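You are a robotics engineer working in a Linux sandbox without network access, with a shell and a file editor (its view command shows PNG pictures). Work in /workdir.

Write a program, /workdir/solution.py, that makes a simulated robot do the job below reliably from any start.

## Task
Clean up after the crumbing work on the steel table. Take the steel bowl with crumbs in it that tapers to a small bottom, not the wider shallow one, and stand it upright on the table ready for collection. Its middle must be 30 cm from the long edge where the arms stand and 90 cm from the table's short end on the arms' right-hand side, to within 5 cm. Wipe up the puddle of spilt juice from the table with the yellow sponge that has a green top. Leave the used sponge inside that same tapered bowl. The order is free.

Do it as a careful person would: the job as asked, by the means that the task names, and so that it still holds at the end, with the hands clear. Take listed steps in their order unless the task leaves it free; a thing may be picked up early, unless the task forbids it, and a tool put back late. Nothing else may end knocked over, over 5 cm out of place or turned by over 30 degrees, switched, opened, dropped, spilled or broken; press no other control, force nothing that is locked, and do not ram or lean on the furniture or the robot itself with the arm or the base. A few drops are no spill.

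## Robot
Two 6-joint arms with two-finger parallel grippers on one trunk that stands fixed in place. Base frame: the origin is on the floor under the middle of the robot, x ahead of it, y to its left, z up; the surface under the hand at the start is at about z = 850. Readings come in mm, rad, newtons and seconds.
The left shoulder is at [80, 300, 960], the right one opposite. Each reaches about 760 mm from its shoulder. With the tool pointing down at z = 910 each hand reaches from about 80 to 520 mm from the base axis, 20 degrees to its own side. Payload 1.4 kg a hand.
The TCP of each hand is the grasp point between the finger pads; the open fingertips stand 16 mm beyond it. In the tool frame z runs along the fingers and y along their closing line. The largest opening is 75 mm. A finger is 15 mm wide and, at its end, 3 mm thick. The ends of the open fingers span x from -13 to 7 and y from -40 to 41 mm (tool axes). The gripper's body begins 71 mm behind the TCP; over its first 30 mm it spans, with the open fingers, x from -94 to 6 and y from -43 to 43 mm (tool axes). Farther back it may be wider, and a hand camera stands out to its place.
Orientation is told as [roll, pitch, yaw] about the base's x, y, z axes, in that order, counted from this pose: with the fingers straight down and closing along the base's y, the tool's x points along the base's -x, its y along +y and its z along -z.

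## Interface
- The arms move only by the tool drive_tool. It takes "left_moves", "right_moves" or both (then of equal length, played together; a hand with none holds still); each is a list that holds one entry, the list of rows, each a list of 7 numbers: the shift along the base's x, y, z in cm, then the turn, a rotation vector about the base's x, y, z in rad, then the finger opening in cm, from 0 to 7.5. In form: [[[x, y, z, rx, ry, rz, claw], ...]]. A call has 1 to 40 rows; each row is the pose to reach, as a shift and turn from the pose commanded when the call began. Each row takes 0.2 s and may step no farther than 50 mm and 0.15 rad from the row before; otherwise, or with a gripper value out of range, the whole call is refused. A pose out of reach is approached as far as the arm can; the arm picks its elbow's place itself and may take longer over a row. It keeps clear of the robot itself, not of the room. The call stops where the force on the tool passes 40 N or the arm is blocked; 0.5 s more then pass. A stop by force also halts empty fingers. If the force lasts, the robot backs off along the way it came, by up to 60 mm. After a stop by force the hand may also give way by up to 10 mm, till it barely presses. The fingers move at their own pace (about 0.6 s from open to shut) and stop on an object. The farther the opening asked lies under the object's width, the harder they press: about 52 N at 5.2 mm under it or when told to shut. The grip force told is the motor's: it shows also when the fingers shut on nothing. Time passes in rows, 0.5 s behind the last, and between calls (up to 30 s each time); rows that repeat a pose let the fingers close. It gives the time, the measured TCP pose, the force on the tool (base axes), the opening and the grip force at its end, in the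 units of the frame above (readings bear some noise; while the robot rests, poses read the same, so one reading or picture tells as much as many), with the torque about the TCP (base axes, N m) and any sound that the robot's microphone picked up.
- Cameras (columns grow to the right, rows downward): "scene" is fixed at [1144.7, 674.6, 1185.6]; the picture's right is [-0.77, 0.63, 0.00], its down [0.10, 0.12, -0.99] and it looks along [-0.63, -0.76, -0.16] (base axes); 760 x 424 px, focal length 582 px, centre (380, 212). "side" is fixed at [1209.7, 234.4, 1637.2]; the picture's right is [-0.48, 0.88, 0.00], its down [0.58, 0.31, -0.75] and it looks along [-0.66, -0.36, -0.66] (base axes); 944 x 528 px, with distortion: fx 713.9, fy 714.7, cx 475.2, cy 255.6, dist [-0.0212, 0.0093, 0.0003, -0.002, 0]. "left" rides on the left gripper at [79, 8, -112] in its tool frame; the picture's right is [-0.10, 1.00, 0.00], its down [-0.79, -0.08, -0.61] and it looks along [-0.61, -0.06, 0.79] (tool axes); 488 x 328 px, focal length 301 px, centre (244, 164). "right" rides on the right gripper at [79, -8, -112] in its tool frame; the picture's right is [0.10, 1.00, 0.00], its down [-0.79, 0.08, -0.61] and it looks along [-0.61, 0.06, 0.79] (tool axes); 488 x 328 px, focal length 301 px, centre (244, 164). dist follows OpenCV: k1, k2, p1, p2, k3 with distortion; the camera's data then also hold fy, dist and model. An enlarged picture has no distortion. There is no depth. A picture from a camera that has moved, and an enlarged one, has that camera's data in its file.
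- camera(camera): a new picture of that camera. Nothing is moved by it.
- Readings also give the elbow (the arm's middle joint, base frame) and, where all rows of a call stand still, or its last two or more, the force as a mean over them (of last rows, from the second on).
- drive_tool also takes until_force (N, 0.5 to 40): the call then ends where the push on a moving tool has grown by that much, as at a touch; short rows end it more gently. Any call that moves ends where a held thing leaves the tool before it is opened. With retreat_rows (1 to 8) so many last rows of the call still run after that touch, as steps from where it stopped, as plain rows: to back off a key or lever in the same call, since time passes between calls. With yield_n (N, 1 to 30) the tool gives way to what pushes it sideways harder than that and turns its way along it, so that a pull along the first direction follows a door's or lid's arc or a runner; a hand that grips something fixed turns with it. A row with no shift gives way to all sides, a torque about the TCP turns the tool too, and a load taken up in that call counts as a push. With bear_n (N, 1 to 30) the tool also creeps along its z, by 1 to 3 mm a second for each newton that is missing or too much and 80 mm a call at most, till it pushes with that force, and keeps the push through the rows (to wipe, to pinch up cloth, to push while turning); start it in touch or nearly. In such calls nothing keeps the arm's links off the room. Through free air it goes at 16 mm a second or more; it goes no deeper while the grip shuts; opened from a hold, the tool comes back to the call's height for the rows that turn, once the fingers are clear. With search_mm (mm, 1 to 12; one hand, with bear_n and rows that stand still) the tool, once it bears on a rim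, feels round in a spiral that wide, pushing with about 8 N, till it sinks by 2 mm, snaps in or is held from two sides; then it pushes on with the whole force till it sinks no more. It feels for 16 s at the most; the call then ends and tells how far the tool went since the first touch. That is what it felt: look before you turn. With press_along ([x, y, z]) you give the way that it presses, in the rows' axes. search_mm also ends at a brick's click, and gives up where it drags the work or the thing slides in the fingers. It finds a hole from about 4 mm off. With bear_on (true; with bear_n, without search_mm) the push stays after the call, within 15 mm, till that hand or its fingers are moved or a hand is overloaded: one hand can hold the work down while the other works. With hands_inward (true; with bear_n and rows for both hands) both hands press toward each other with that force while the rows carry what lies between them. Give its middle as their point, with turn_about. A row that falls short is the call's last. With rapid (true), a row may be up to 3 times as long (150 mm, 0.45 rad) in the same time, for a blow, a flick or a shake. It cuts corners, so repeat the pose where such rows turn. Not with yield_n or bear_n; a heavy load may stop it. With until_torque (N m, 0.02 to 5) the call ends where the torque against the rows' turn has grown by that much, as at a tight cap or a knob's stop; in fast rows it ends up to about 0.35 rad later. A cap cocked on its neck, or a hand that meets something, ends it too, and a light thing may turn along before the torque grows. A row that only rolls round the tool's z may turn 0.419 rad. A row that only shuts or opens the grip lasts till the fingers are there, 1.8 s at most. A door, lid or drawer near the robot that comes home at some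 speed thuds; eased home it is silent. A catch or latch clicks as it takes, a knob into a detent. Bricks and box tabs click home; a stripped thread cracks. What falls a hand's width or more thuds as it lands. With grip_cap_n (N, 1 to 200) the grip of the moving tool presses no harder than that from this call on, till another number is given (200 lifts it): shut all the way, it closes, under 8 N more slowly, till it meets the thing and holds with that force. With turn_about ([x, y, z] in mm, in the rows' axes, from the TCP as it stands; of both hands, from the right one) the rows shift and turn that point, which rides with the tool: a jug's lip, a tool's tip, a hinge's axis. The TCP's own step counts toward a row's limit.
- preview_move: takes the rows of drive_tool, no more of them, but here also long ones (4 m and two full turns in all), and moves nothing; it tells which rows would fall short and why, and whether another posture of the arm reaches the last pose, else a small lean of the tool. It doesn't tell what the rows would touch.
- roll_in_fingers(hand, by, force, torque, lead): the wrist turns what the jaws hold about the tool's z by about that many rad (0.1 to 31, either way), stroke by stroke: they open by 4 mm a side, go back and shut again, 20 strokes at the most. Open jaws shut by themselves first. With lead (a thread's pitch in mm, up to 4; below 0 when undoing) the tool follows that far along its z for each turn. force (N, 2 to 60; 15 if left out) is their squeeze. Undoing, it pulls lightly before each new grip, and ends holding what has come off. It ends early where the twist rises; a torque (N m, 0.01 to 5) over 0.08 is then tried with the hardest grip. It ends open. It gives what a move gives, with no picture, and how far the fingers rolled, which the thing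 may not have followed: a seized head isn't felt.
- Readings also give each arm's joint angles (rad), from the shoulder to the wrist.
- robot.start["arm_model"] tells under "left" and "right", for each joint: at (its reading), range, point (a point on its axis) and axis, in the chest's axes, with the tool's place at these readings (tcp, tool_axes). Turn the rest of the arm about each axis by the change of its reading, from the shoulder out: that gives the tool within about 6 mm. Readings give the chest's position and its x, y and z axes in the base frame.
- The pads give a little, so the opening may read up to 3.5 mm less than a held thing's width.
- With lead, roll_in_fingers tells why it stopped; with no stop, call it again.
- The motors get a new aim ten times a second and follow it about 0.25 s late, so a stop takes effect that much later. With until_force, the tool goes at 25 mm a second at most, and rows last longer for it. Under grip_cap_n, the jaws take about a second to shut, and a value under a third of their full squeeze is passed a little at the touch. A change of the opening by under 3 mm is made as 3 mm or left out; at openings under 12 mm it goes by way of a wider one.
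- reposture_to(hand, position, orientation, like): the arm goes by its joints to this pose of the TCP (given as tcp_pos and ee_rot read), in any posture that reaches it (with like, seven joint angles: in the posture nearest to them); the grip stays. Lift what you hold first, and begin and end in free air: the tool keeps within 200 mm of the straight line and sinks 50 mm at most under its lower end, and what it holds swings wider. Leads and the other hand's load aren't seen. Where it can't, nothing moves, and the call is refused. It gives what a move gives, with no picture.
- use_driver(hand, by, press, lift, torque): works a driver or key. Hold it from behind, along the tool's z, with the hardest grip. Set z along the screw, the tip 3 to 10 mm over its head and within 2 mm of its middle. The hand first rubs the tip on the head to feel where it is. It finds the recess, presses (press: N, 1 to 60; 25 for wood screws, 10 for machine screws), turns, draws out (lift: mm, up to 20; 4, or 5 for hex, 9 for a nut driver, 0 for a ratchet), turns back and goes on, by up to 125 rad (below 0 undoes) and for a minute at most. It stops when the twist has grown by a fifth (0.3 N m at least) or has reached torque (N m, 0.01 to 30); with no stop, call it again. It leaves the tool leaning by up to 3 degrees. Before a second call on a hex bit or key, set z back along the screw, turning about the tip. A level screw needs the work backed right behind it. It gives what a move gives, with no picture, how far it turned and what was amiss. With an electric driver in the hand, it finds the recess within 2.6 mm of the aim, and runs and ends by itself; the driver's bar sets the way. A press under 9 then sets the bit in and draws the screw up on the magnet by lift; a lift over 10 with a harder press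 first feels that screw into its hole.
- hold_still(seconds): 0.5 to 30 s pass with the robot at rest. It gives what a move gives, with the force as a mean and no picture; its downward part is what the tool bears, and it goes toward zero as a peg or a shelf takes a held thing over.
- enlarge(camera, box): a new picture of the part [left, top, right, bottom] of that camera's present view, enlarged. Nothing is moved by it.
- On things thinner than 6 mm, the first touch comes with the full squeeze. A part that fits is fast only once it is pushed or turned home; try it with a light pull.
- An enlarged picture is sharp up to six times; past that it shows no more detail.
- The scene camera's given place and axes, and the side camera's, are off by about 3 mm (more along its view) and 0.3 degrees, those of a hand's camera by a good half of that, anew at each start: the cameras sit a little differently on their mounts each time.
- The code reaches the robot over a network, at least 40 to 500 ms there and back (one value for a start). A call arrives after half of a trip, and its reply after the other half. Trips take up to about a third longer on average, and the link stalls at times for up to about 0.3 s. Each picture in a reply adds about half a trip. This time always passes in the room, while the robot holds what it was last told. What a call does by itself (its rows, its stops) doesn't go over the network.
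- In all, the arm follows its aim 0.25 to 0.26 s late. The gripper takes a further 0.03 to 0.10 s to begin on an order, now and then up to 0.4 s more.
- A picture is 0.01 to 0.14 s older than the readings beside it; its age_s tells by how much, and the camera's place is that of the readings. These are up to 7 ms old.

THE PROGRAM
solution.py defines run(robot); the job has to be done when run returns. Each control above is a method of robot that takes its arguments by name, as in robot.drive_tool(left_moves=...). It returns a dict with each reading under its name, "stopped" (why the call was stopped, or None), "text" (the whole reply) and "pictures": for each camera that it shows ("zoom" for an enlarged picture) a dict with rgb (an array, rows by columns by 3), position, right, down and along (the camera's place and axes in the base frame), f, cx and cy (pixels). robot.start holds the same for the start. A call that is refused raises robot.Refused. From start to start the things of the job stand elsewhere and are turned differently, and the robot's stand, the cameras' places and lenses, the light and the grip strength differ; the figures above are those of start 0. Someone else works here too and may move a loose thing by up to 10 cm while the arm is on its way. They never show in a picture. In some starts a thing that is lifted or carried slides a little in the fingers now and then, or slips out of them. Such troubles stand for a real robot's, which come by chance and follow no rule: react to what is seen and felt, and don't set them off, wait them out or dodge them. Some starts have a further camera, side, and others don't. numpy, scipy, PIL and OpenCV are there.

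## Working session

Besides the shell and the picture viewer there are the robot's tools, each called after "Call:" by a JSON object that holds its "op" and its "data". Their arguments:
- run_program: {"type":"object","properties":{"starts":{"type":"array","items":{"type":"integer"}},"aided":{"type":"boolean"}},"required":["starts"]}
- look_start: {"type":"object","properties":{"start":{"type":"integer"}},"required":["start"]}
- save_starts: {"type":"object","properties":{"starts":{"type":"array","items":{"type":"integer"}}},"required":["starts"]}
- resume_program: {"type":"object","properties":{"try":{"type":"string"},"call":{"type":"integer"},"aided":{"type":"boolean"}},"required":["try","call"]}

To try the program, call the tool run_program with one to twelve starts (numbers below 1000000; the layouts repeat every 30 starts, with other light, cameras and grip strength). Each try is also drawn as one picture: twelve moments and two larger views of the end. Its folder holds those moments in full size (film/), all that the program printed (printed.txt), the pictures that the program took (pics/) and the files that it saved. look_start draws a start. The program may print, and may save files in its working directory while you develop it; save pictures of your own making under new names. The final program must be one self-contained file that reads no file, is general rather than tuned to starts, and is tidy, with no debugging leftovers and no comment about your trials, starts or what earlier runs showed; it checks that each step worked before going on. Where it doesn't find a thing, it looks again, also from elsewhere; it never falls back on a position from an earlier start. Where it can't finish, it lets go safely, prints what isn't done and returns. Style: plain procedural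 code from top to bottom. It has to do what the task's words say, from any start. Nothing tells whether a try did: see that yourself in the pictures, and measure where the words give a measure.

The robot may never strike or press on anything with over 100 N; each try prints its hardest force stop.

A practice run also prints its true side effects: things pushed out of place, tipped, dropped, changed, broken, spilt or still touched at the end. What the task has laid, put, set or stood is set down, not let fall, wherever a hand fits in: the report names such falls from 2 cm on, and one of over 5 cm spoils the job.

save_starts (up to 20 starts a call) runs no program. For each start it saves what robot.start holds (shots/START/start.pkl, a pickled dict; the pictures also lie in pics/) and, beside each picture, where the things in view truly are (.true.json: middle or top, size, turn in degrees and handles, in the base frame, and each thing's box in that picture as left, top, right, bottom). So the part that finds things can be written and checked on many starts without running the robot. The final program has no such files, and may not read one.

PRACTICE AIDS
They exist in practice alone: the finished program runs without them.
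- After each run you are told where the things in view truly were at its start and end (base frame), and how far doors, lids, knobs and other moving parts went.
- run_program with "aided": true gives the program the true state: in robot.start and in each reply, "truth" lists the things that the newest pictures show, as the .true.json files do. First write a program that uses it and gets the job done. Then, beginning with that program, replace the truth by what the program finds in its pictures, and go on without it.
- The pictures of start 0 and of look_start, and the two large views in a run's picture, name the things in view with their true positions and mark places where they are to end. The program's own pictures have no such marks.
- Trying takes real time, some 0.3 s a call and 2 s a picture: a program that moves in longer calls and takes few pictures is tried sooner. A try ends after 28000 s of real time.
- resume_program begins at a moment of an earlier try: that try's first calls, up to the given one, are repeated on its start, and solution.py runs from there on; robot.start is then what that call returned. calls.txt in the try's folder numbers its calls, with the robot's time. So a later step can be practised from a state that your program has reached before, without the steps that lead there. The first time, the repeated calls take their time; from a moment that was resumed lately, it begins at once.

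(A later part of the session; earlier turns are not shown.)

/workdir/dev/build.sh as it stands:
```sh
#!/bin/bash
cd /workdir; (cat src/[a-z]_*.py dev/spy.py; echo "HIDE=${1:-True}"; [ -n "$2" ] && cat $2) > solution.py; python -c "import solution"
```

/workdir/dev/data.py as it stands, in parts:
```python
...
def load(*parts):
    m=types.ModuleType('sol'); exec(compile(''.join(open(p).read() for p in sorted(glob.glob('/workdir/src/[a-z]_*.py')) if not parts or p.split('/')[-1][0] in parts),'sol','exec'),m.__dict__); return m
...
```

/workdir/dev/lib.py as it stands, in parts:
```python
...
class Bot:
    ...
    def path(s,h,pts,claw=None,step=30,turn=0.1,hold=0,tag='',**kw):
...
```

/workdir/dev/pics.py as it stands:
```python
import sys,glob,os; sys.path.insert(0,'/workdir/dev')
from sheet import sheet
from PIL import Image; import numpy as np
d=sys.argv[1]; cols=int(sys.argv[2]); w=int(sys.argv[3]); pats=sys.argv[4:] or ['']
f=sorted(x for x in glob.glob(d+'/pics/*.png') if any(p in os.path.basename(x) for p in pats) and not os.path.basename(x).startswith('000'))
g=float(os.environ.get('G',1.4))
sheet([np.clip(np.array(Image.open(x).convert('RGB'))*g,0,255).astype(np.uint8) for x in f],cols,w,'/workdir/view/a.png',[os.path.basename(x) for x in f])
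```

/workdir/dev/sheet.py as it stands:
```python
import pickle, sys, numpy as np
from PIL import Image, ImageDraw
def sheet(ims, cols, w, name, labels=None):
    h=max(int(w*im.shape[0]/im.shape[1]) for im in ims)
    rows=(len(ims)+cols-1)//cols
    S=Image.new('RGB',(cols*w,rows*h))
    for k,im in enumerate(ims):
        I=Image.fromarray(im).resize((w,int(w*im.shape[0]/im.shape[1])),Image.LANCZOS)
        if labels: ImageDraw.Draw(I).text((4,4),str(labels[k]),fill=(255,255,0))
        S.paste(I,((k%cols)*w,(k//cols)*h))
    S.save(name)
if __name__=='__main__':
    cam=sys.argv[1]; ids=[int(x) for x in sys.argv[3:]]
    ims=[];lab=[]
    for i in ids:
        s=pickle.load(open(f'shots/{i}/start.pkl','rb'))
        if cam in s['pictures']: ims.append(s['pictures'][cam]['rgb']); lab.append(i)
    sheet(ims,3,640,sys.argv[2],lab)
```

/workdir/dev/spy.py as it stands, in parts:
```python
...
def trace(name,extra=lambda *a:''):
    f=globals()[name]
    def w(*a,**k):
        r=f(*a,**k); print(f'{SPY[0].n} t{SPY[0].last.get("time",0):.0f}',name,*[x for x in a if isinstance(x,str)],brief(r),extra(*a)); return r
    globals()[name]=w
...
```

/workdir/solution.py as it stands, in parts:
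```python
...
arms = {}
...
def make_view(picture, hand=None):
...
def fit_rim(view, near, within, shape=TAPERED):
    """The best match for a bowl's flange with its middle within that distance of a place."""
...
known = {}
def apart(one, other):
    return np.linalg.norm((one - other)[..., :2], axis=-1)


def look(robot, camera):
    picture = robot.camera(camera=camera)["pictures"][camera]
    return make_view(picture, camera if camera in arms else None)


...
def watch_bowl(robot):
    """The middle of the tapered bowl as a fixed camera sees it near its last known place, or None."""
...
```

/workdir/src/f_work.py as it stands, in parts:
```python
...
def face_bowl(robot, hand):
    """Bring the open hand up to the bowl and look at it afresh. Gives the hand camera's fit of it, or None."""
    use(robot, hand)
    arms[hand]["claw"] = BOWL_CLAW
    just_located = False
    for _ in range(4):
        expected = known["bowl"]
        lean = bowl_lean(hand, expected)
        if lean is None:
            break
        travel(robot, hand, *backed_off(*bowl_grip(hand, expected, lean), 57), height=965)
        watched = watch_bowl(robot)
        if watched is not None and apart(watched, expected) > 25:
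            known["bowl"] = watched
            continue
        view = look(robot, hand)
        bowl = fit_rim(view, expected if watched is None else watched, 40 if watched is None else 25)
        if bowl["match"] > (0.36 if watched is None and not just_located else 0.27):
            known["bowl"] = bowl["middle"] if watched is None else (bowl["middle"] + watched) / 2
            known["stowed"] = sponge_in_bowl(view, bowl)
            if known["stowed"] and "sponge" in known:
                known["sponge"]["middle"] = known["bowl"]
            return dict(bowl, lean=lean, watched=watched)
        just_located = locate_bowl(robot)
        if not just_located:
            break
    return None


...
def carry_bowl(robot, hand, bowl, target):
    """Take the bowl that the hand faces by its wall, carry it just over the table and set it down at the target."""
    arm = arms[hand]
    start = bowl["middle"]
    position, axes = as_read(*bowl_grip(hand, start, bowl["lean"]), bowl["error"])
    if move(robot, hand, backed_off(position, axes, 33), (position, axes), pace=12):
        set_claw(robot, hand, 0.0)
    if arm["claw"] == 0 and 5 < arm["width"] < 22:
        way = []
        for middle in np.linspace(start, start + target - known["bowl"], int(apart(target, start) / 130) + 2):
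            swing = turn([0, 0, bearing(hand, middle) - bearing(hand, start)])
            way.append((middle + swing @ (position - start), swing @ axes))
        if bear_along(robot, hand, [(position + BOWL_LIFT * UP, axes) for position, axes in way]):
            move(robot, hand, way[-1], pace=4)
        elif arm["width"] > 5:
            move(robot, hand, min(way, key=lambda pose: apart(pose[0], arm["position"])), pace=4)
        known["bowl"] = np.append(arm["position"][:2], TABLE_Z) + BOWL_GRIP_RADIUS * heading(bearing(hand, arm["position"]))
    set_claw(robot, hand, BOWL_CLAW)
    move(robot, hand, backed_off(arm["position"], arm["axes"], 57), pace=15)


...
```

View /workdir/view/a.png

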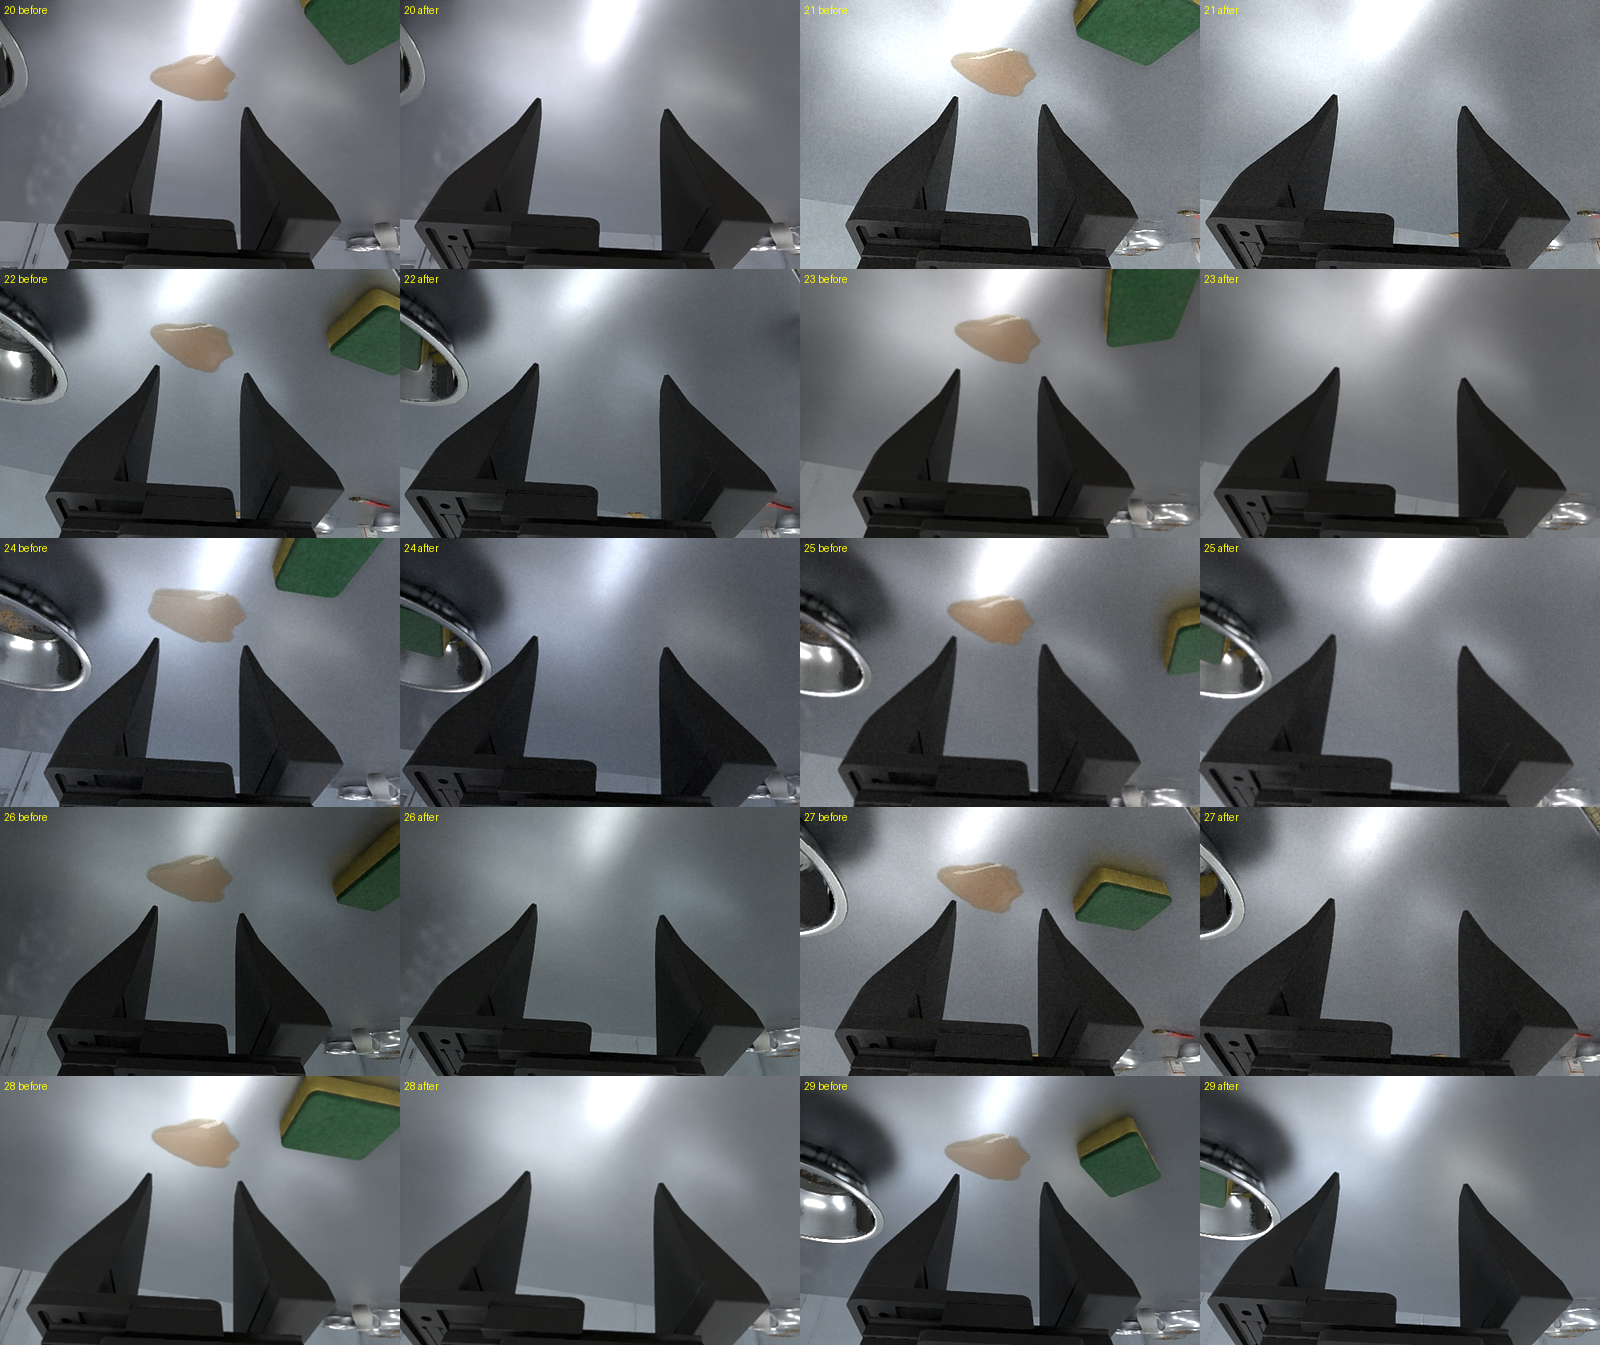

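View /workdir/runs/023_start24/film.png

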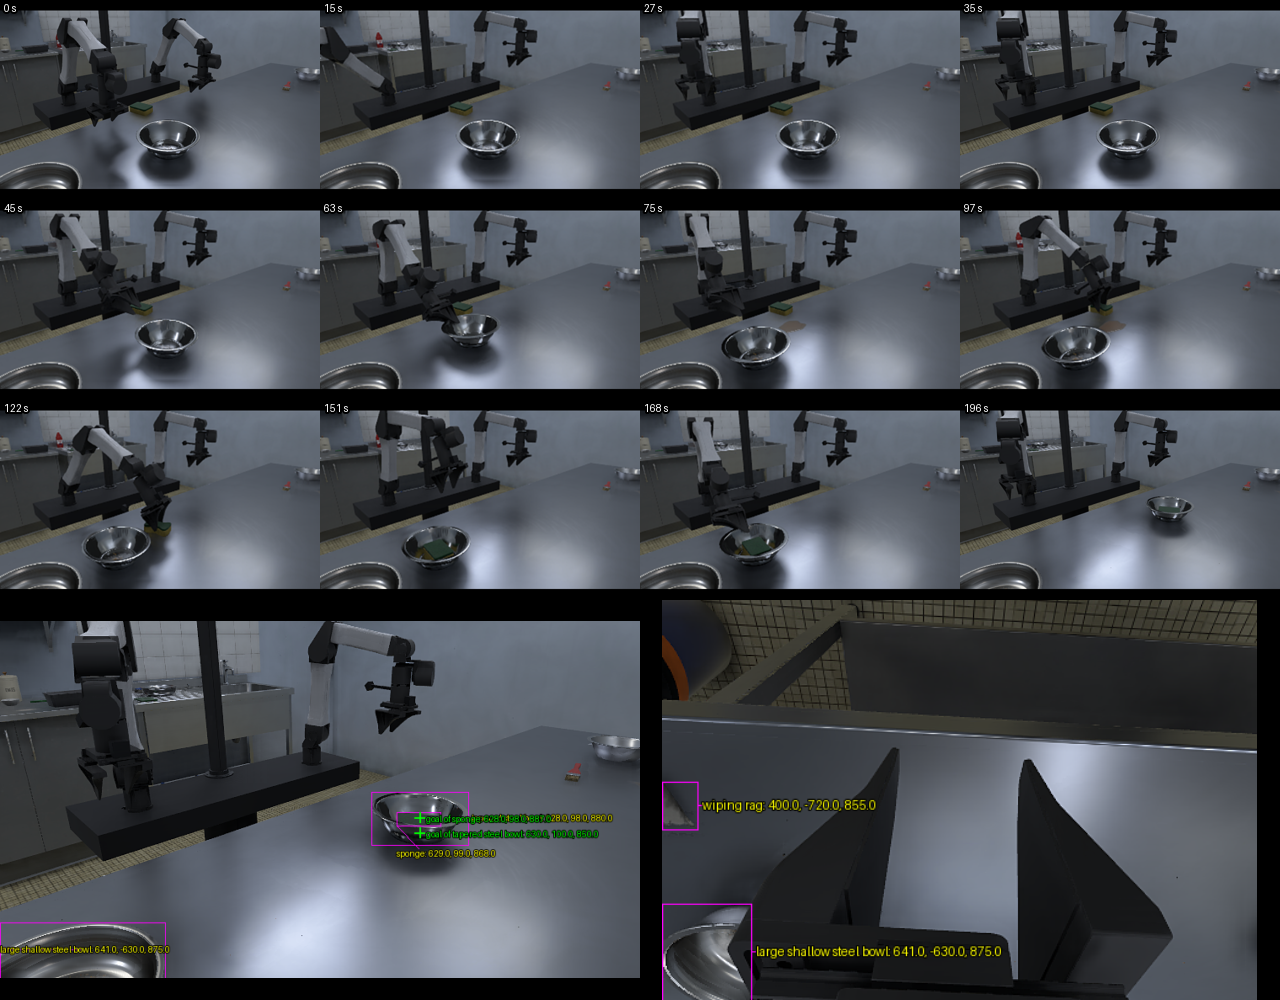

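```bash
cd /workdir; G=1.4 python dev/pics.py runs/023_start24 4 400 032 037 038 045 048 049 062 067; cat runs/023_start24/printed.txt; for k in 20 21 22 23 24 25 26 27 28 29; do cmp solution.py runs/023_start$k/solution.py; done; md5sum solution.py
```

```text
The job is done.
1c249a243beeb34f2a094c35f1d86b60  solution.py
```

View /workdir/view/a.png

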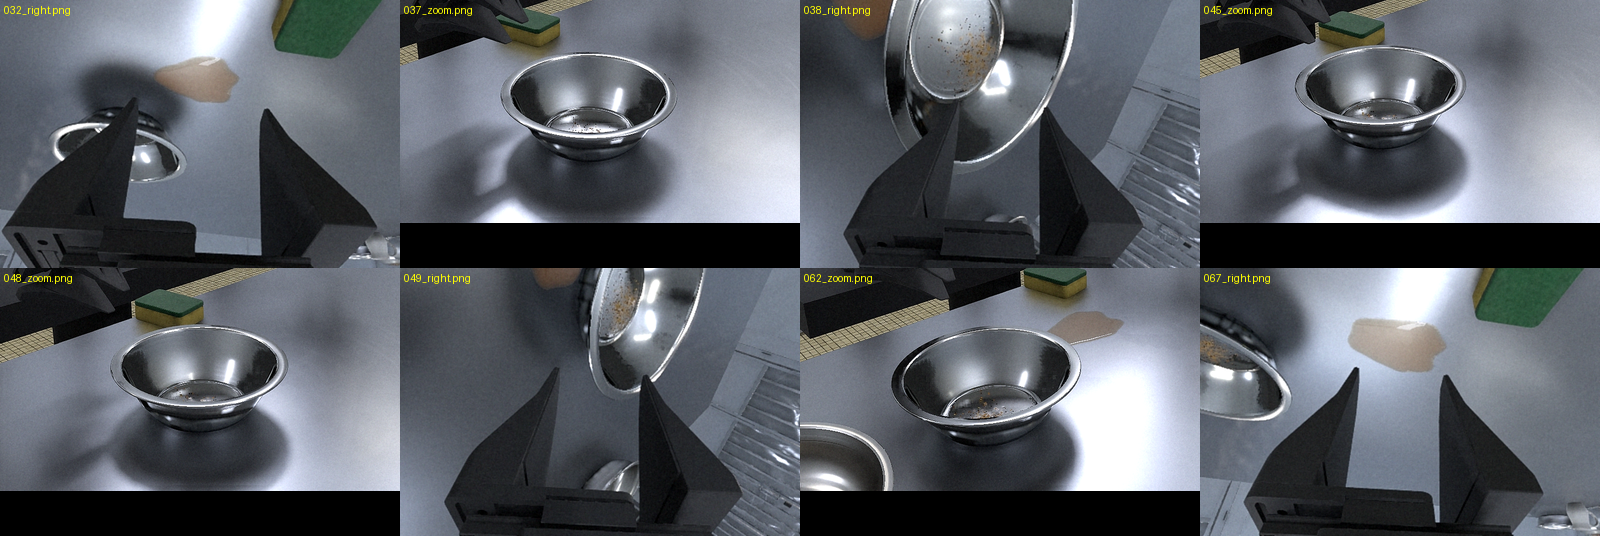

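```bash
cd /workdir; cat > dev/t_24.py <<'E'
import sys,json,glob,re,numpy as np
sys.path.insert(0,'/workdir')
import solution as S
from PIL import Image
def view(f,hand='right',width=50):
    j=json.load(open(f[:-4]+'.json')); p={k:np.array(j[k]) for k in('position','right','down','along')}; p.update({k:j[k] for k in('f','cx','cy')}); p['rgb']=np.array(Image.open(f).convert('RGB'))
    if hand:
        C=np.array([[0.10,1,0],[-0.79,0.08,-0.61],[-0.61,0.06,0.79]]); U,_,V=np.linalg.svd(C); C=U@V
        axes=np.array([p['right'],p['down'],p['along']]).T@C
        S.arms[hand]=dict(position=p['position']-axes@[79,-8,-112],axes=axes,width=width,offsets=np.zeros(6),home=(np.array([394.,-300,884]),S.TOOL_DOWN))
    return S.make_view(p,hand)
np.set_printoptions(precision=1,suppress=True)
d='/workdir/runs/023_start24/pics/'
for n in('037_zoom','045_zoom','048_zoom'):
    r=S.fit_rim(view(d+n+'.png',None),np.array([683.,-222,850]),125); print(n,r['middle'],r['match'])
v=view(d+'038_right.png')
for w in(25,25,25,100):
    r=S.fit_rim(v,np.array([683.,-222,850]),w); print('038 within',w,r['middle'],round(r['match'],2))
import pickle
m=[float(x) for f in glob.glob('/workdir/runs/0[12]*_start*/trace.txt') for l in open(f) if 'face_bowl' in l for x in re.findall(r'match=([\d.]+)',l)]
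print(len(m),np.percentile(m,[0,1,5,50]).round(2).tolist(),sum(x<0.36 for x in m))
E
python dev/t_24.py
```

```text
037_zoom [ 665.5 -232.8  850. ] 0.39413133614075485
045_zoom [ 608.4 -232.5  850. ] 0.34929953521495716
048_zoom [ 609.5 -232.9  850. ] 0.341539627647745
038 within 25 [ 648.  -247.3  850. ] 0.33
038 within 25 [ 648.  -247.2  850. ] 0.33
038 within 25 [ 648.  -247.2  850. ] 0.33
038 within 100 [ 589.5 -223.2  850. ] 0.44
532 [0.31, 0.32, 0.38, 0.45] 13
```

```bash
cd /workdir; cp solution.py /tmp/solution_023.py; python - <<'E'
def rep(f, old, new):
    s=open(f).read(); assert s.count(old)==1,(f,old,s.count(old)); open(f,'w').write(s.replace(old,new))
rep('src/f_work.py','''        watched = watch_bowl(robot)
        if watched is not None and apart(watched, expected) > 25:
            known["bowl"] = watched
            continue
        view = look(robot, hand)
        bowl = fit_rim(view, expected if watched is None else watched, 40 if watched is None else 25)
        if bowl["match"] > (0.36 if watched is None and not just_located else 0.27):
''','''        view = look(robot, hand)
        watched = watch_bowl(robot)
        if watched is not None and apart(watched, expected) > 25:
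            known["bowl"] = watched
            continue
        bowl = fit_rim(view, expected if watched is None else watched, 40 if watched is None else 25)
        if bowl["match"] > (0.27 if just_located else 0.36):
''')
E
grep -H face_bowl runs/0[12]*_start*/trace.txt | grep -E 'match=0\.(3[0-5]|2)' | cut -c1-150; dev/build.sh False
```

```text
runs/010_start4/trace.txt:39 t51 face_bowl right {middle=[ 593.1 -384. ] error=[-2.3  4.4  4. ] match=0.34 lean=48.00 watched=[ 589.7 -385.6]} bowl=[ 
runs/011_start19/trace.txt:29 t38 face_bowl right {middle=[ 657.4 -236.7] error=[-8.3 -2.4  5.3] match=0.35 lean=48.00 watched=[ 649.6 -226.8]} bowl=[
runs/011_start19/trace.txt:42 t57 face_bowl right {middle=[ 481.3 -449.2] error=[-1.5  1.1  5.5] match=0.31 lean=48.00 watched=[ 467.3 -428.7]} bowl=[
runs/011_start19/trace.txt:65 t97 face_bowl right {middle=[ 466.7 -445.5] error=[-12.8   1.6   4.9] match=0.31 lean=48.00 watched=[ 466.9 -429.6]} bow
runs/011_start19/trace.txt:104 t142 face_bowl right {middle=[ 477.9 -448.6] error=[-4.7  0.3  5.7] match=0.32 lean=48.00 watched=[ 467.5 -429.9]} bowl
runs/011_start19/trace.txt:135 t216 face_bowl right {middle=[ 468.2 -450.5] error=[-10.6   2.3   4.2] match=0.34 lean=48.00 watched=[ 466.5 -429.7]} b
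runs/011_start19/trace.txt:138 t218 face_bowl right {middle=[ 469.6 -450. ] error=[-9.3  2.7  4.2] match=0.32 lean=48.00 watched=[ 466.8 -429.6]} bowl
runs/011_start19/trace.txt:166 t259 face_bowl right {middle=[652.1  83.9] error=[-2.2 -5.3  4.7] match=0.31 lean=48.00 watched=[630.7  89.8]} bowl=[64
runs/011_start19/trace.txt:178 t276 face_bowl right {middle=[643.7  83.6] error=[-6.7 -5.5  4.5] match=0.32 lean=48.00 watched=[633.2  78.4]} bowl=[63
runs/011_start19/trace.txt:190 t292 face_bowl right {middle=[638.   88.1] error=[-8.2 -4.   6.1] match=0.31 lean=48.00 watched=[634.1  89.8]} bowl=[63
runs/012_start4/trace.txt:26 t35 face_bowl right {middle=[ 667.7 -230.2] error=[-11.7   3.    4.5] match=0.34 lean=48.00 watched=[ 668.9 -235.5]} bowl
runs/012_start4/trace.txt:35 t48 face_bowl right {middle=[ 723.1 -165.6] error=[-12.3   2.4   4.7] match=0.32 lean=48.00 watched=[ 725.1 -175.4]} bowl
runs/022_start180/trace.txt:46 t83 face_bowl right {middle=[ 785.3 -242.9] error=[17.1  0.5 -3.2] match=0.35 lean=48.00 watched=[ 779.3 -239.7]} bowl=
```

Call:
{"op": "run_program", "data": {"starts": [24,54,84,229,214,57], "aided": true}}

```text
start 24: the program ran to its end; ended at 178 s after 96 calls; force stops 0; side effects: none; picture: runs/024_start24/film.png
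truly, at the start (base frame, mm): tapered steel bowl middle [683.0, -222.0, 880.0], turned -110.0 degrees; steel table top [930.0, 50.0, 850.0], turned -90.0 degrees; sponge middle [378.0, -88.0, 866.0]; large shallow steel bowl middle [641.0, -630.0, 875.0], turned -90.0 degrees
truly, at the end (base frame, mm): tapered steel bowl middle [626.0, 98.0, 880.0], turned -82.0 degrees; steel table top [930.0, 50.0, 850.0], turned -90.0 degrees; sponge middle [620.0, 103.0, 868.0]; wiping rag middle [400.0, -720.0, 855.0], its own corners [[365.0, -792.0, 852.0], [336.0, -774.0, 851.0], [331.0, -749.0, 860.0], [409.0, -797.0, 851.0]], 30% lying open; large shallow steel bowl middle [641.0, -630.0, 875.0], turned -90.0 degrees
The job is done. cpu 24s stops 0

start 54: the program ran to its end; ended at 175 s after 99 calls; force stops 0; side effects: none; picture: runs/024_start54/film.png
truly, at the start (base frame, mm): tapered steel bowl middle [683.0, -222.0, 880.0], turned -110.0 degrees; steel table top [930.0, 50.0, 850.0], turned -90.0 degrees; sponge middle [378.0, -88.0, 866.0]; large shallow steel bowl middle [641.0, -630.0, 875.0], turned -90.0 degrees; wiping rag middle [400.0, -720.0, 855.0], its own corners [[365.0, -792.0, 852.0], [336.0, -774.0, 851.0], [331.0, -749.0, 860.0], [409.0, -797.0, 851.0]], 30% lying open
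truly, at the end (base frame, mm): tapered steel bowl middle [627.0, 95.0, 880.0], turned -79.0 degrees; steel table top [930.0, 50.0, 850.0], turned -90.0 degrees; sponge middle [635.0, 95.0, 869.0]; wiping rag middle [400.0, -720.0, 855.0], its own corners [[365.0, -792.0, 852.0], [336.0, -774.0, 851.0], [331.0, -749.0, 860.0], [409.0, -797.0, 851.0]], 30% lying open; large shallow steel bowl middle [641.0, -630.0, 875.0], turned -90.0 degrees
The job is done. cpu 30s stops 0

start 84: the program ran to its end; ended at 193 s after 112 calls; force stops 0; side effects: none; picture: runs/024_start84/film.png
truly, at the start (base frame, mm): tapered steel bowl middle [683.0, -222.0, 880.0], turned -110.0 degrees; steel table top [930.0, 50.0, 850.0], turned -90.0 degrees; sponge middle [378.0, -88.0, 866.0]; large shallow steel bowl middle [641.0, -630.0, 875.0], turned -90.0 degrees; wiping rag middle [400.0, -720.0, 855.0], its own corners [[365.0, -792.0, 852.0], [336.0, -774.0, 851.0], [331.0, -749.0, 860.0], [409.0, -797.0, 851.0]], 30% lying open
truly, at the end (base frame, mm): tapered steel bowl middle [626.0, 109.0, 880.0], turned -71.0 degrees; steel table top [930.0, 50.0, 850.0], turned -90.0 degrees; sponge middle [626.0, 115.0, 868.0]; wiping rag middle [400.0, -720.0, 855.0], its own corners [[365.0, -792.0, 852.0], [336.0, -774.0, 851.0], [331.0, -749.0, 860.0], [409.0, -797.0, 851.0]], 30% lying open; large shallow steel bowl middle [641.0, -630.0, 875.0], turned -90.0 degrees
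The job is done. cpu 26s stops 0

start 229: the program ran to its end; ended at 222 s after 113 calls; force stops 0; side effects: none; picture: runs/024_start229/film.png
truly, at the start (base frame, mm): tapered steel bowl middle [651.0, -230.0, 880.0], turned -30.0 degrees; steel table top [930.0, 50.0, 850.0], turned -90.0 degrees; sponge middle [404.0, -160.0, 866.0]; large shallow steel bowl middle [641.0, -630.0, 875.0], turned -90.0 degrees; wiping rag middle [400.0, -720.0, 855.0], its own corners [[365.0, -792.0, 852.0], [336.0, -774.0, 851.0], [331.0, -749.0, 860.0], [409.0, -797.0, 851.0]], 30% lying open
truly, at the end (base frame, mm): tapered steel bowl middle [629.0, 87.0, 880.0], turned -6.0 degrees; steel table top [930.0, 50.0, 850.0], turned -90.0 degrees; sponge middle [637.0, 91.0, 869.0]; wiping rag middle [400.0, -720.0, 855.0], its own corners [[365.0, -792.0, 852.0], [336.0, -774.0, 851.0], [331.0, -749.0, 860.0], [409.0, -797.0, 851.0]], 30% lying open; large shallow steel bowl middle [641.0, -630.0, 875.0], turned -90.0 degrees
The job is done. cpu 27s stops 0

start 214: the program ran to its end; ended at 211 s after 110 calls; force stops 0; side effects: none; picture: runs/024_start214/film.png
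truly, at the start (base frame, mm): tapered steel bowl middle [671.0, -230.0, 880.0], turned -90.0 degrees; steel table top [930.0, 50.0, 850.0], turned -90.0 degrees; sponge middle [434.0, 36.0, 866.0]; large shallow steel bowl middle [641.0, -630.0, 875.0], turned -90.0 degrees; wiping rag middle [400.0, -720.0, 855.0], its own corners [[365.0, -792.0, 852.0], [336.0, -774.0, 851.0], [331.0, -749.0, 860.0], [409.0, -797.0, 851.0]], 30% lying open
truly, at the end (base frame, mm): tapered steel bowl middle [634.0, 83.0, 880.0], turned -57.0 degrees; steel table top [930.0, 50.0, 850.0], turned -90.0 degrees; sponge middle [629.0, 91.0, 868.0]; wiping rag middle [400.0, -720.0, 855.0], its own corners [[365.0, -792.0, 852.0], [336.0, -774.0, 851.0], [331.0, -749.0, 860.0], [409.0, -797.0, 851.0]], 30% lying open; large shallow steel bowl middle [641.0, -630.0, 875.0], turned -90.0 degrees
The job is done. cpu 27s stops 0

start 57: the program ran to its end; ended at 238 s after 115 calls; force stops 0; side effects: none; picture: runs/024_start57/film.png
truly, at the start (base frame, mm): tapered steel bowl middle [660.0, -116.0, 880.0], turned -96.0 degrees; steel table top [930.0, 150.0, 850.0], turned -90.0 degrees; sponge middle [432.0, 89.0, 866.0]; wiping rag middle [400.0, -620.0, 855.0], its own corners [[365.0, -692.0, 852.0], [336.0, -674.0, 851.0], [331.0, -649.0, 860.0], [409.0, -697.0, 851.0]], 30% lying open; large shallow steel bowl middle [641.0, -530.0, 875.0], turned -90.0 degrees
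truly, at the end (base frame, mm): tapered steel bowl middle [642.0, 182.0, 880.0], turned -87.0 degrees; steel table top [930.0, 150.0, 850.0], turned -90.0 degrees; sponge middle [650.0, 175.0, 869.0]; wiping rag middle [400.0, -620.0, 855.0], its own corners [[365.0, -692.0, 852.0], [336.0, -674.0, 851.0], [331.0, -649.0, 860.0], [409.0, -697.0, 851.0]], 30% lying open; large shallow steel bowl middle [641.0, -530.0, 875.0], turned -90.0 degrees
The job is done. cpu 30s stops 0
```

```bash
cd /workdir; python dev/odd.py 024; sed -n 1,12p runs/024_start24/trace.txt | cut -c1-200; echo; grep -E 'face_bowl|watch|bear' runs/024_start84/trace.txt | cut -c1-190; cat src/[a-z]_*.py > solution.py; python -c "import solution"; diff /tmp/solution_023.py solution.py; md5sum solution.py
```

```text
24 goal [ 1. -5.] final 4.0 match 0.41 fit [1, 4, 2, 2, 7] Fmax 14 []
54 goal [ 0. -3.] final 6.0 match 0.41 fit [2, 3, 3, 4, 6] Fmax 12 []
57 goal [  6. -10.] final 22.0 match 0.39 fit [7, 8, 8, 11, 3] Fmax 12 []
84 goal [-1. -2.] final 10.0 match 0.36 fit [2, 6, 2, 0, 2, 3] Fmax 10 ['42 t56 bear_along right False miss [166.8 79.9 24. ] sag [ 0']
214 goal [-0. -4.] final 17.0 match 0.4 fit [2, 0, 1, 2, 2, 2] Fmax 11 ['40 t64 bear_along right False miss [149.6 116.7 48.1] sag [ ']
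229 goal [ -2. -13.] final 13.0 match 0.43 fit [4, 4, 7, 7, 0, 7] Fmax 9 []
21 t27 measure_table None edge=331.42 goal=[630.7  94.6] true [630. 100.]
23 t27 locate_bowl True bowl=[ 678.7 -226.8] stowed=False true [ 683. -222.] tilt 0
24 t27 locate_shallow_bowl None shallow=[ 638.8 -634.2] true [ 641. -630.]
28 t39 locate_puddle None juice=1428pts@[ 530.  -145.6]
30 t39 locate_sponge True sponge={middle=[367.8 -85.4] yaw=13.14 rest=0.00 error=[0.4 0.  0. ] match=0.94} true [378. -88. 866.]
30 t39 choose_spot right [ 611.4 -380. ] 
33 t45 watch_bowl [ 679.2 -224.2] true [ 683. -222.] tilt 0
33 t45 face_bowl right {middle=[ 682.3 -223.7] error=[3.8 2.  0.1] match=0.42 lean=48.00 watched=[ 679.2 -224.2]} bowl=[ 680.7 -224. ] stowed=False true [ 683. -222.] tilt 0
40 t58 bear_along right True miss [0.4 0.2 0.4] sag [ 0.  -0.9 -0.7 -3.   0.5  0.5] w11.2
46 t64 watch_bowl [ 619.2 -383.6] true [ 616. -378.] tilt 0
46 t64 face_bowl right {middle=[ 613.3 -374.7] error=[-0.3  1.3 -0.7] match=0.41 lean=48.00 watched=[ 619.2 -383.6]} bowl=[ 616.2 -379.2] stowed=False true [ 616. -378.] tilt 0
48 t71 wet_points right 1381pts@[ 528.8 -144.1] true [ 527. -148.]

33 t43 watch_bowl [ 709.3 -264.6] true [ 708. -269.] tilt 0
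36 t45 watch_bowl [ 709.5 -265.4] true [ 708. -269.] tilt 0
36 t45 face_bowl right {middle=[ 710.1 -269.9] error=[4.9 1.8 0.3] match=0.45 lean=48.00 watched=[ 709.5 -265.4]} bowl=[ 709.8 -267.7] stowed=False true [ 708. -269.] tilt 0
42 t56 bear_along right False miss [166.8  79.9  24. ] sag [ 0.  -1.2 -0.8 -2.9  0.3  0.1] w7.6
48 t63 watch_bowl [ 649.2 -306.4] true [ 649. -309.] tilt 0
48 t63 face_bowl right {middle=[ 647.  -302.8] error=[-0.2  1.5 -0.6] match=0.40 lean=48.00 watched=[ 649.2 -306.4]} bowl=[ 648.1 -304.6] stowed=False true [ 649. -309.] tilt 0
55 t75 bear_along right True miss [0.5 0.9 3.5] sag [ 0.  -0.8 -0.8 -2.8  0.4  0.5] w10.6
61 t81 watch_bowl [ 472.9 -417.4] true [ 471. -420.] tilt 0
61 t81 face_bowl right {middle=[ 470.9 -417.9] error=[ 1.   1.7 -0.3] match=0.36 lean=48.00 watched=[ 472.9 -417.4]} bowl=[ 471.9 -417.7] stowed=False true [ 471. -420.] tilt 0
73 t102 watch_bowl [ 472.8 -417.5] true [ 471. -420.] tilt 0
79 t132 watch_bowl [ 472.8 -417.5] true [ 471. -420.] tilt 0
81 t137 watch_bowl [ 472.2 -418. ] true [ 471. -420.] tilt 0
89 t152 watch_bowl [ 473.5 -416.9] true [ 471. -420.] tilt 0
89 t152 face_bowl right {middle=[ 470.5 -420.7] error=[ 1.1  1.7 -0.3] match=0.42 lean=48.00 watched=[ 473.5 -416.9]} bowl=[ 472.  -418.8] stowed=True true [ 471. -420.] tilt 0
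92 t154 watch_bowl [ 472.7 -417.5] true [ 471. -420.] tilt 0
92 t154 face_bowl right {middle=[ 469.5 -417.5] error=[-1.4  1.5 -0.7] match=0.40 lean=48.00 watched=[ 472.7 -417.5]} bowl=[ 471.1 -417.5] stowed=True true [ 471. -420.] tilt 0
103 t172 bear_along right True miss [0.8 0.9 3. ] sag [ 0.  -1.4 -1.9 -5.1  0.9  0.4] w9.6
110 t187 watch_bowl [620.7 109.9] true [626. 109.] tilt 0
110 t187 face_bowl left {middle=[629.2 108. ] error=[-1.5  1.6  0.5] match=0.54 lean=48.00 watched=[620.7 109.9]} bowl=[624.9 108.9] stowed=True true [626. 109.] tilt 0
112 t193 watch_bowl [627.8 108.3] true [626. 109.] tilt 0
803a804
>         view = look(robot, hand)
808d808
<         view = look(robot, hand)
810c810
<         if bowl["match"] > (0.36 if watched is None and not just_located else 0.27):
---
>         if bowl["match"] > (0.27 if just_located else 0.36):
1eab11e90d9e780731dccb12423a1e43  solution.py
```

```bash
cd /workdir; grep -E '^(3[3-9]|4[0-6]) ' runs/024_start214/moves.txt; grep -E '^(3[0-9]|4[0-9]|5[0-9]) ' runs/024_start214/trace.txt | cut -c1-190; echo; grep -E '^(3[7-9]|4[0-6]) ' runs/024_start84/moves.txt; sed -n 12,40p runs/024_start84/calls.txt >/dev/null
```

```text
35 t57.1 move<carry_bowl<bring_bowl right [ 577.8 -227.7  914.9] rot[ 51.8  -2.1 -81.5] F[-1.9  0.6  0.7] w49.9 g0.1
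36 t58.9 set_claw<carry_bowl<bring_bowl right [ 577.9 -227.6  912.8] rot[ 51.6  -2.2 -81.4] F[-2.3 -0.7  0.8] w11.2 g52.0
37 t60.0 move<bear_along<carry_bowl right [ 569.9 -227.3  916.5] rot[ 48.6  -1.7 -81.2] F[ 6.1 -0.6 -3.9] w11.2 g51.7
38 t61.2 move<bear_along<carry_bowl right [ 574.6 -228.8  927. ] rot[ 50.7  -2.2 -81.4] F[ 0.7  0.  -3.2] w11.2 g52.1
39 t62.4 move<bear_along<carry_bowl right [ 575.6 -227.8  929.4] rot[ 51.2  -2.  -81.3] F[-0.3 -0.3 -5.8] w11.2 g52.1
40 t64.4 move<bear_along<carry_bowl right [ 532.2 -281.8  981.6] rot[ 62.1  -2.6 -86.9] F[5.  0.3 2.1] w4.7 g52.1
41 t66.2 set_claw<carry_bowl<bring_bowl right [ 521.2 -285.6  961.9] rot[ 57.4  -2.5 -87.4] F[0.8 0.7 0.3] w50.4 g0.4
42 t68.8 move<carry_bowl<bring_bowl right [ 431.5 -287.  1019.9] rot[ 57.8  -2.6 -87.3] F[ 2.4  0.9 -0.7] w50.4 g0.1
43 t70.3 move<travel<face_bowl right [ 469.9 -273.6  958.8] rot[ 48.5  -0.1 -87.8] F[-0.7 -1.7  0.9] w50.4 g0.1
46 t74.7 move<carry_bowl<bring_bowl right [ 525.6 -266.4  912. ] rot[ 51.4  -3.3 -85.1] F[-4.6 -1.1  1.2] w50.4 g0.0
31 t45 locate_sponge True sponge={middle=[437.2  37.9] yaw=763.05 rest=0.00 error=[0.3 0.  0.1] match=0.95} true [434.  36. 866.]
31 t45 choose_spot right [ 468.1 -440. ] 
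34 t53 watch_bowl [ 677.7 -229.9] true [ 671. -230.] tilt 0
34 t53 face_bowl right {middle=[ 669.  -229.1] error=[-14.5   1.5   4.2] match=0.44 lean=48.00 watched=[ 677.7 -229.9]} bowl=[ 673.4 -229.5] stowed=False true [ 671. -230.] tilt 0
40 t64 bear_along right False miss [149.6 116.7  48.1] sag [ 0.  -1.  -0.9 -3.   0.3  0.2] w4.7
45 t70 watch_bowl [ 615.6 -271.8] true [ 617. -273.] tilt 0
45 t70 face_bowl right {middle=[ 617.2 -272.3] error=[-12.4   3.    3.9] match=0.42 lean=48.00 watched=[ 615.6 -271.8]} bowl=[ 616.4 -272.1] stowed=False true [ 617. -273.] tilt 0
51 t83 bear_along right True miss [ 0.1 -0.   1.4] sag [ 0.  -0.7 -0.5 -3.   0.2  0.3] w10.4
57 t90 watch_bowl [ 485.1 -435.1] true [ 472. -437.] tilt 0
57 t90 face_bowl right {middle=[ 470.8 -435.9] error=[-13.3   4.6   3.4] match=0.40 lean=48.00 watched=[ 485.1 -435.1]} bowl=[ 477.9 -435.5] stowed=False true [ 472. -437.] tilt 0
59 t98 wet_points right 1341pts@[ 526.5 -144. ] true [ 527. -148.]
59 t98 choose_spot right [ 477.9 -435.5] 

37 t49.2 move<carry_bowl<bring_bowl right [ 619.6 -262.   895.6] rot[ 47.9  -1.6 -84.5] F[-4.8  0.5  0.8] w50.0 g0.1
38 t51.0 set_claw<carry_bowl<bring_bowl right [ 620.5 -262.3  895. ] rot[ 48.   -1.6 -84.6] F[-5.2  0.1  0.5] w10.8 g53.3
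39 t51.9 move<bear_along<carry_bowl right [ 613.3 -261.8  897.9] rot[ 45.4  -1.5 -84.3] F[ 3.6  0.6 -4.7] w10.6 g53.2
40 t52.9 move<bear_along<carry_bowl right [ 614.6 -262.3  904. ] rot[ 46.1  -1.6 -84.4] F[ 0.4 -1.4 -5.8] w10.6 g52.6
41 t53.9 move<bear_along<carry_bowl right [ 619.1 -261.5  912.9] rot[ 47.6  -1.8 -84.3] F[-0.4 -0.1 -5.1] w10.6 g53.0
42 t55.7 move<bear_along<carry_bowl right [ 554.1 -304.9  938.1] rot[ 53.1  -2.3 -88.5] F[2.7 0.8 0.7] w7.6 g52.9
43 t58.6 move<carry_bowl<bring_bowl right [ 559.3 -306.4  928.4] rot[ 55.4  -2.  -89.2] F[-2.3 -0.1  4.1] w7.6 g52.2
44 t60.0 set_claw<carry_bowl<bring_bowl right [ 541.9 -304.7  897. ] rot[ 48.7  -1.5 -89.2] F[-1.8  0.9  1.6] w49.6 g0.0
45 t62.0 move<carry_bowl<bring_bowl right [ 477.8 -304.4  954.9] rot[ 48.9  -1.5 -89.1] F[ 4.8 -0.2 -0.4] w49.6 g0.1
46 t63.0 move<travel<face_bowl right [ 496.5 -295.5  956.2] rot[ 47.7   0.  -90.9] F[-0.5 -1.1 -0.4] w49.6 g0.1
```

```bash
cd /workdir; grep -H -E 'bear_along.* False' runs/0[012]*_start*/trace.txt | cut -c1-170; echo; grep -h -E 'g(4[0-9]|5[0-9]|6[0-9])\.' runs/0*_start*/moves.txt | grep -E ' w(-?[0-6])\.' | cut -c1-150 | head -20; grep -c . /dev/null; G=1.4 python dev/pics.py runs/024_start214 3 500 04 05 2>&1 | tail -1; ls runs/024_start214/film
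```

```text
runs/009_start1/trace.txt:29 t55 bear_along right False miss [157.  138.6 -11.1] sag 0.0 w12.4
runs/011_start14/trace.txt:83 t153 bear_along right False miss [ -34.8 -313.6   20.1] sag [ 0.  -1.5 -1.2 -4.1  0.8  0.4] w8.2
runs/016_start42/trace.txt:43 t57 bear_along right False miss [ 51.2 127.6  -3.4] sag [ 0.  -0.4 -1.  -0.9  0.2 -0.1] w13.9
runs/016_start47/trace.txt:83 t148 bear_along right False miss [  35.  -404.3   29.4] sag [ 0.  -2.5 -1.  -5.7  0.8  0.3] w17.0
runs/018_start79/trace.txt:37 t68 bear_along right False miss [168.1 163.6  -9.4] sag [ 0.  -0.9 -0.3 -1.4  0.   0.1] w12.1
runs/019_start109/trace.txt:113 t213 bear_along right False miss [ 34.9   3.3 -18.6] sag 0.0 w11.2
runs/019_start109/trace.txt:126 t232 bear_along right False miss [ 35.9   1.  -19.1] sag 0.0 w11.2
runs/019_start109/trace.txt:139 t252 bear_along right False miss [ 38.3  -1.2 -20.4] sag 0.0 w10.8
runs/019_start139/trace.txt:84 t155 bear_along right False miss [ -23.2 -304.8    5.8] sag [ 0.  -0.8 -0.9 -3.1  0.4  0.2] w19.7
runs/019_start139/trace.txt:97 t174 bear_along right False miss [  -2.5 -211.4    6.1] sag [ 0.  -0.6 -0.6 -2.6  0.3  0.1] w9.4
runs/019_start90/trace.txt:88 t166 bear_along right False miss [-158.4 -466.     0.5] sag [ 0.  -0.9 -1.2 -3.6  0.3  0.5] w16.5
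runs/019_start98/trace.txt:84 t164 bear_along right False miss [ -27.7 -316.    11.7] sag [ 0.  -0.8 -1.3 -4.7  0.8  0.4] w8.6
runs/020_start124/trace.txt:81 t154 bear_along right False miss [  10.5 -288.8   21.1] sag [ 0.  -1.4 -1.3 -5.   0.4  0.2] w8.1
runs/020_start131/trace.txt:38 t57 bear_along right False miss [ 43.5 133.2  -3.1] sag [ 0.  -0.8 -1.  -1.6  0.1  0.3] w17.2
runs/020_start131/trace.txt:51 t77 bear_along right False miss [ 4.  -1.   6.8] sag [ 0.  -0.6 -0.9 -2.9  0.2  0.2] w9.5
runs/020_start169/trace.txt:39 t61 bear_along right False miss [81.3 50.7 -8. ] sag [ 0.  -0.8 -0.8 -0.9  0.3  0.1] w14.3
runs/022_start180/trace.txt:136 t268 bear_along right False miss [-110.5 -380.6    8.1] sag [ 0.  -0.4 -0.9 -4.3  0.7  0.2] w9.5
runs/022_start187/trace.txt:48 t70 bear_along right False miss [  37.5 -293.     3.4] sag [ 0.  -1.  -0.6 -2.8  0.1  0.4] w14.3
runs/022_start187/trace.txt:134 t226 bear_along right False miss [-72.6  -6.5  18.1] sag [ 0.  -1.2 -0.8 -4.1  0.7  0.1] w8.3
runs/024_start214/trace.txt:40 t64 bear_along right False miss [149.6 116.7  48.1] sag [ 0.  -1.  -0.9 -3.   0.3  0.2] w4.7
runs/024_start84/trace.txt:42 t56 bear_along right False miss [166.8  79.9  24. ] sag [ 0.  -1.2 -0.8 -2.9  0.3  0.1] w7.6

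28 t40.4 set_claw<carry_bowl<bring_bowl right [ 550.5 -198.9  915.9] rot[ 53.1  -0.5 -80. ] F[-0.8 -1.6  1.7] w0.0 g45.8
84 t151.8 move<carry_bowl<bring_bowl right [ 548.5 -307.4  943.9] rot[ 58.5  -3.5 -92.9] F[-2.7  0.8  6.4] w6.4 g60.4
40 t64.4 move<bear_along<carry_bowl right [ 532.2 -281.8  981.6] rot[ 62.1  -2.6 -86.9] F[5.  0.3 2.1] w4.7 g52.1
0
00_0s.png
01_15s.png
02_27s.png
03_41s.png
04_59s.png
05_76s.png
06_89s.png
07_110s.png
08_138s.png
09_169s.png
10_189s.png
11_211s.png
```

```bash
cd /workdir; python - <<'E'
def rep(f, old, new):
    s=open(f).read(); assert s.count(old)==1,(f,old,s.count(old)); open(f,'w').write(s.replace(old,new))
rep('src/f_work.py','''        elif arm["width"] > 5:
''','''        elif arm["width"] > 1.5:
''')
E
cat src/[a-z]_*.py > solution.py; python -c "import solution"; diff /tmp/solution_023.py solution.py; md5sum solution.py
```

```text
803a804
>         view = look(robot, hand)
808d808
<         view = look(robot, hand)
810c810
<         if bowl["match"] > (0.36 if watched is None and not just_located else 0.27):
---
>         if bowl["match"] > (0.27 if just_located else 0.36):
866c866
<         elif arm["width"] > 5:
---
>         elif arm["width"] > 1.5:
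0d4578f828443d81e4763c4415a984f3  solution.py
```

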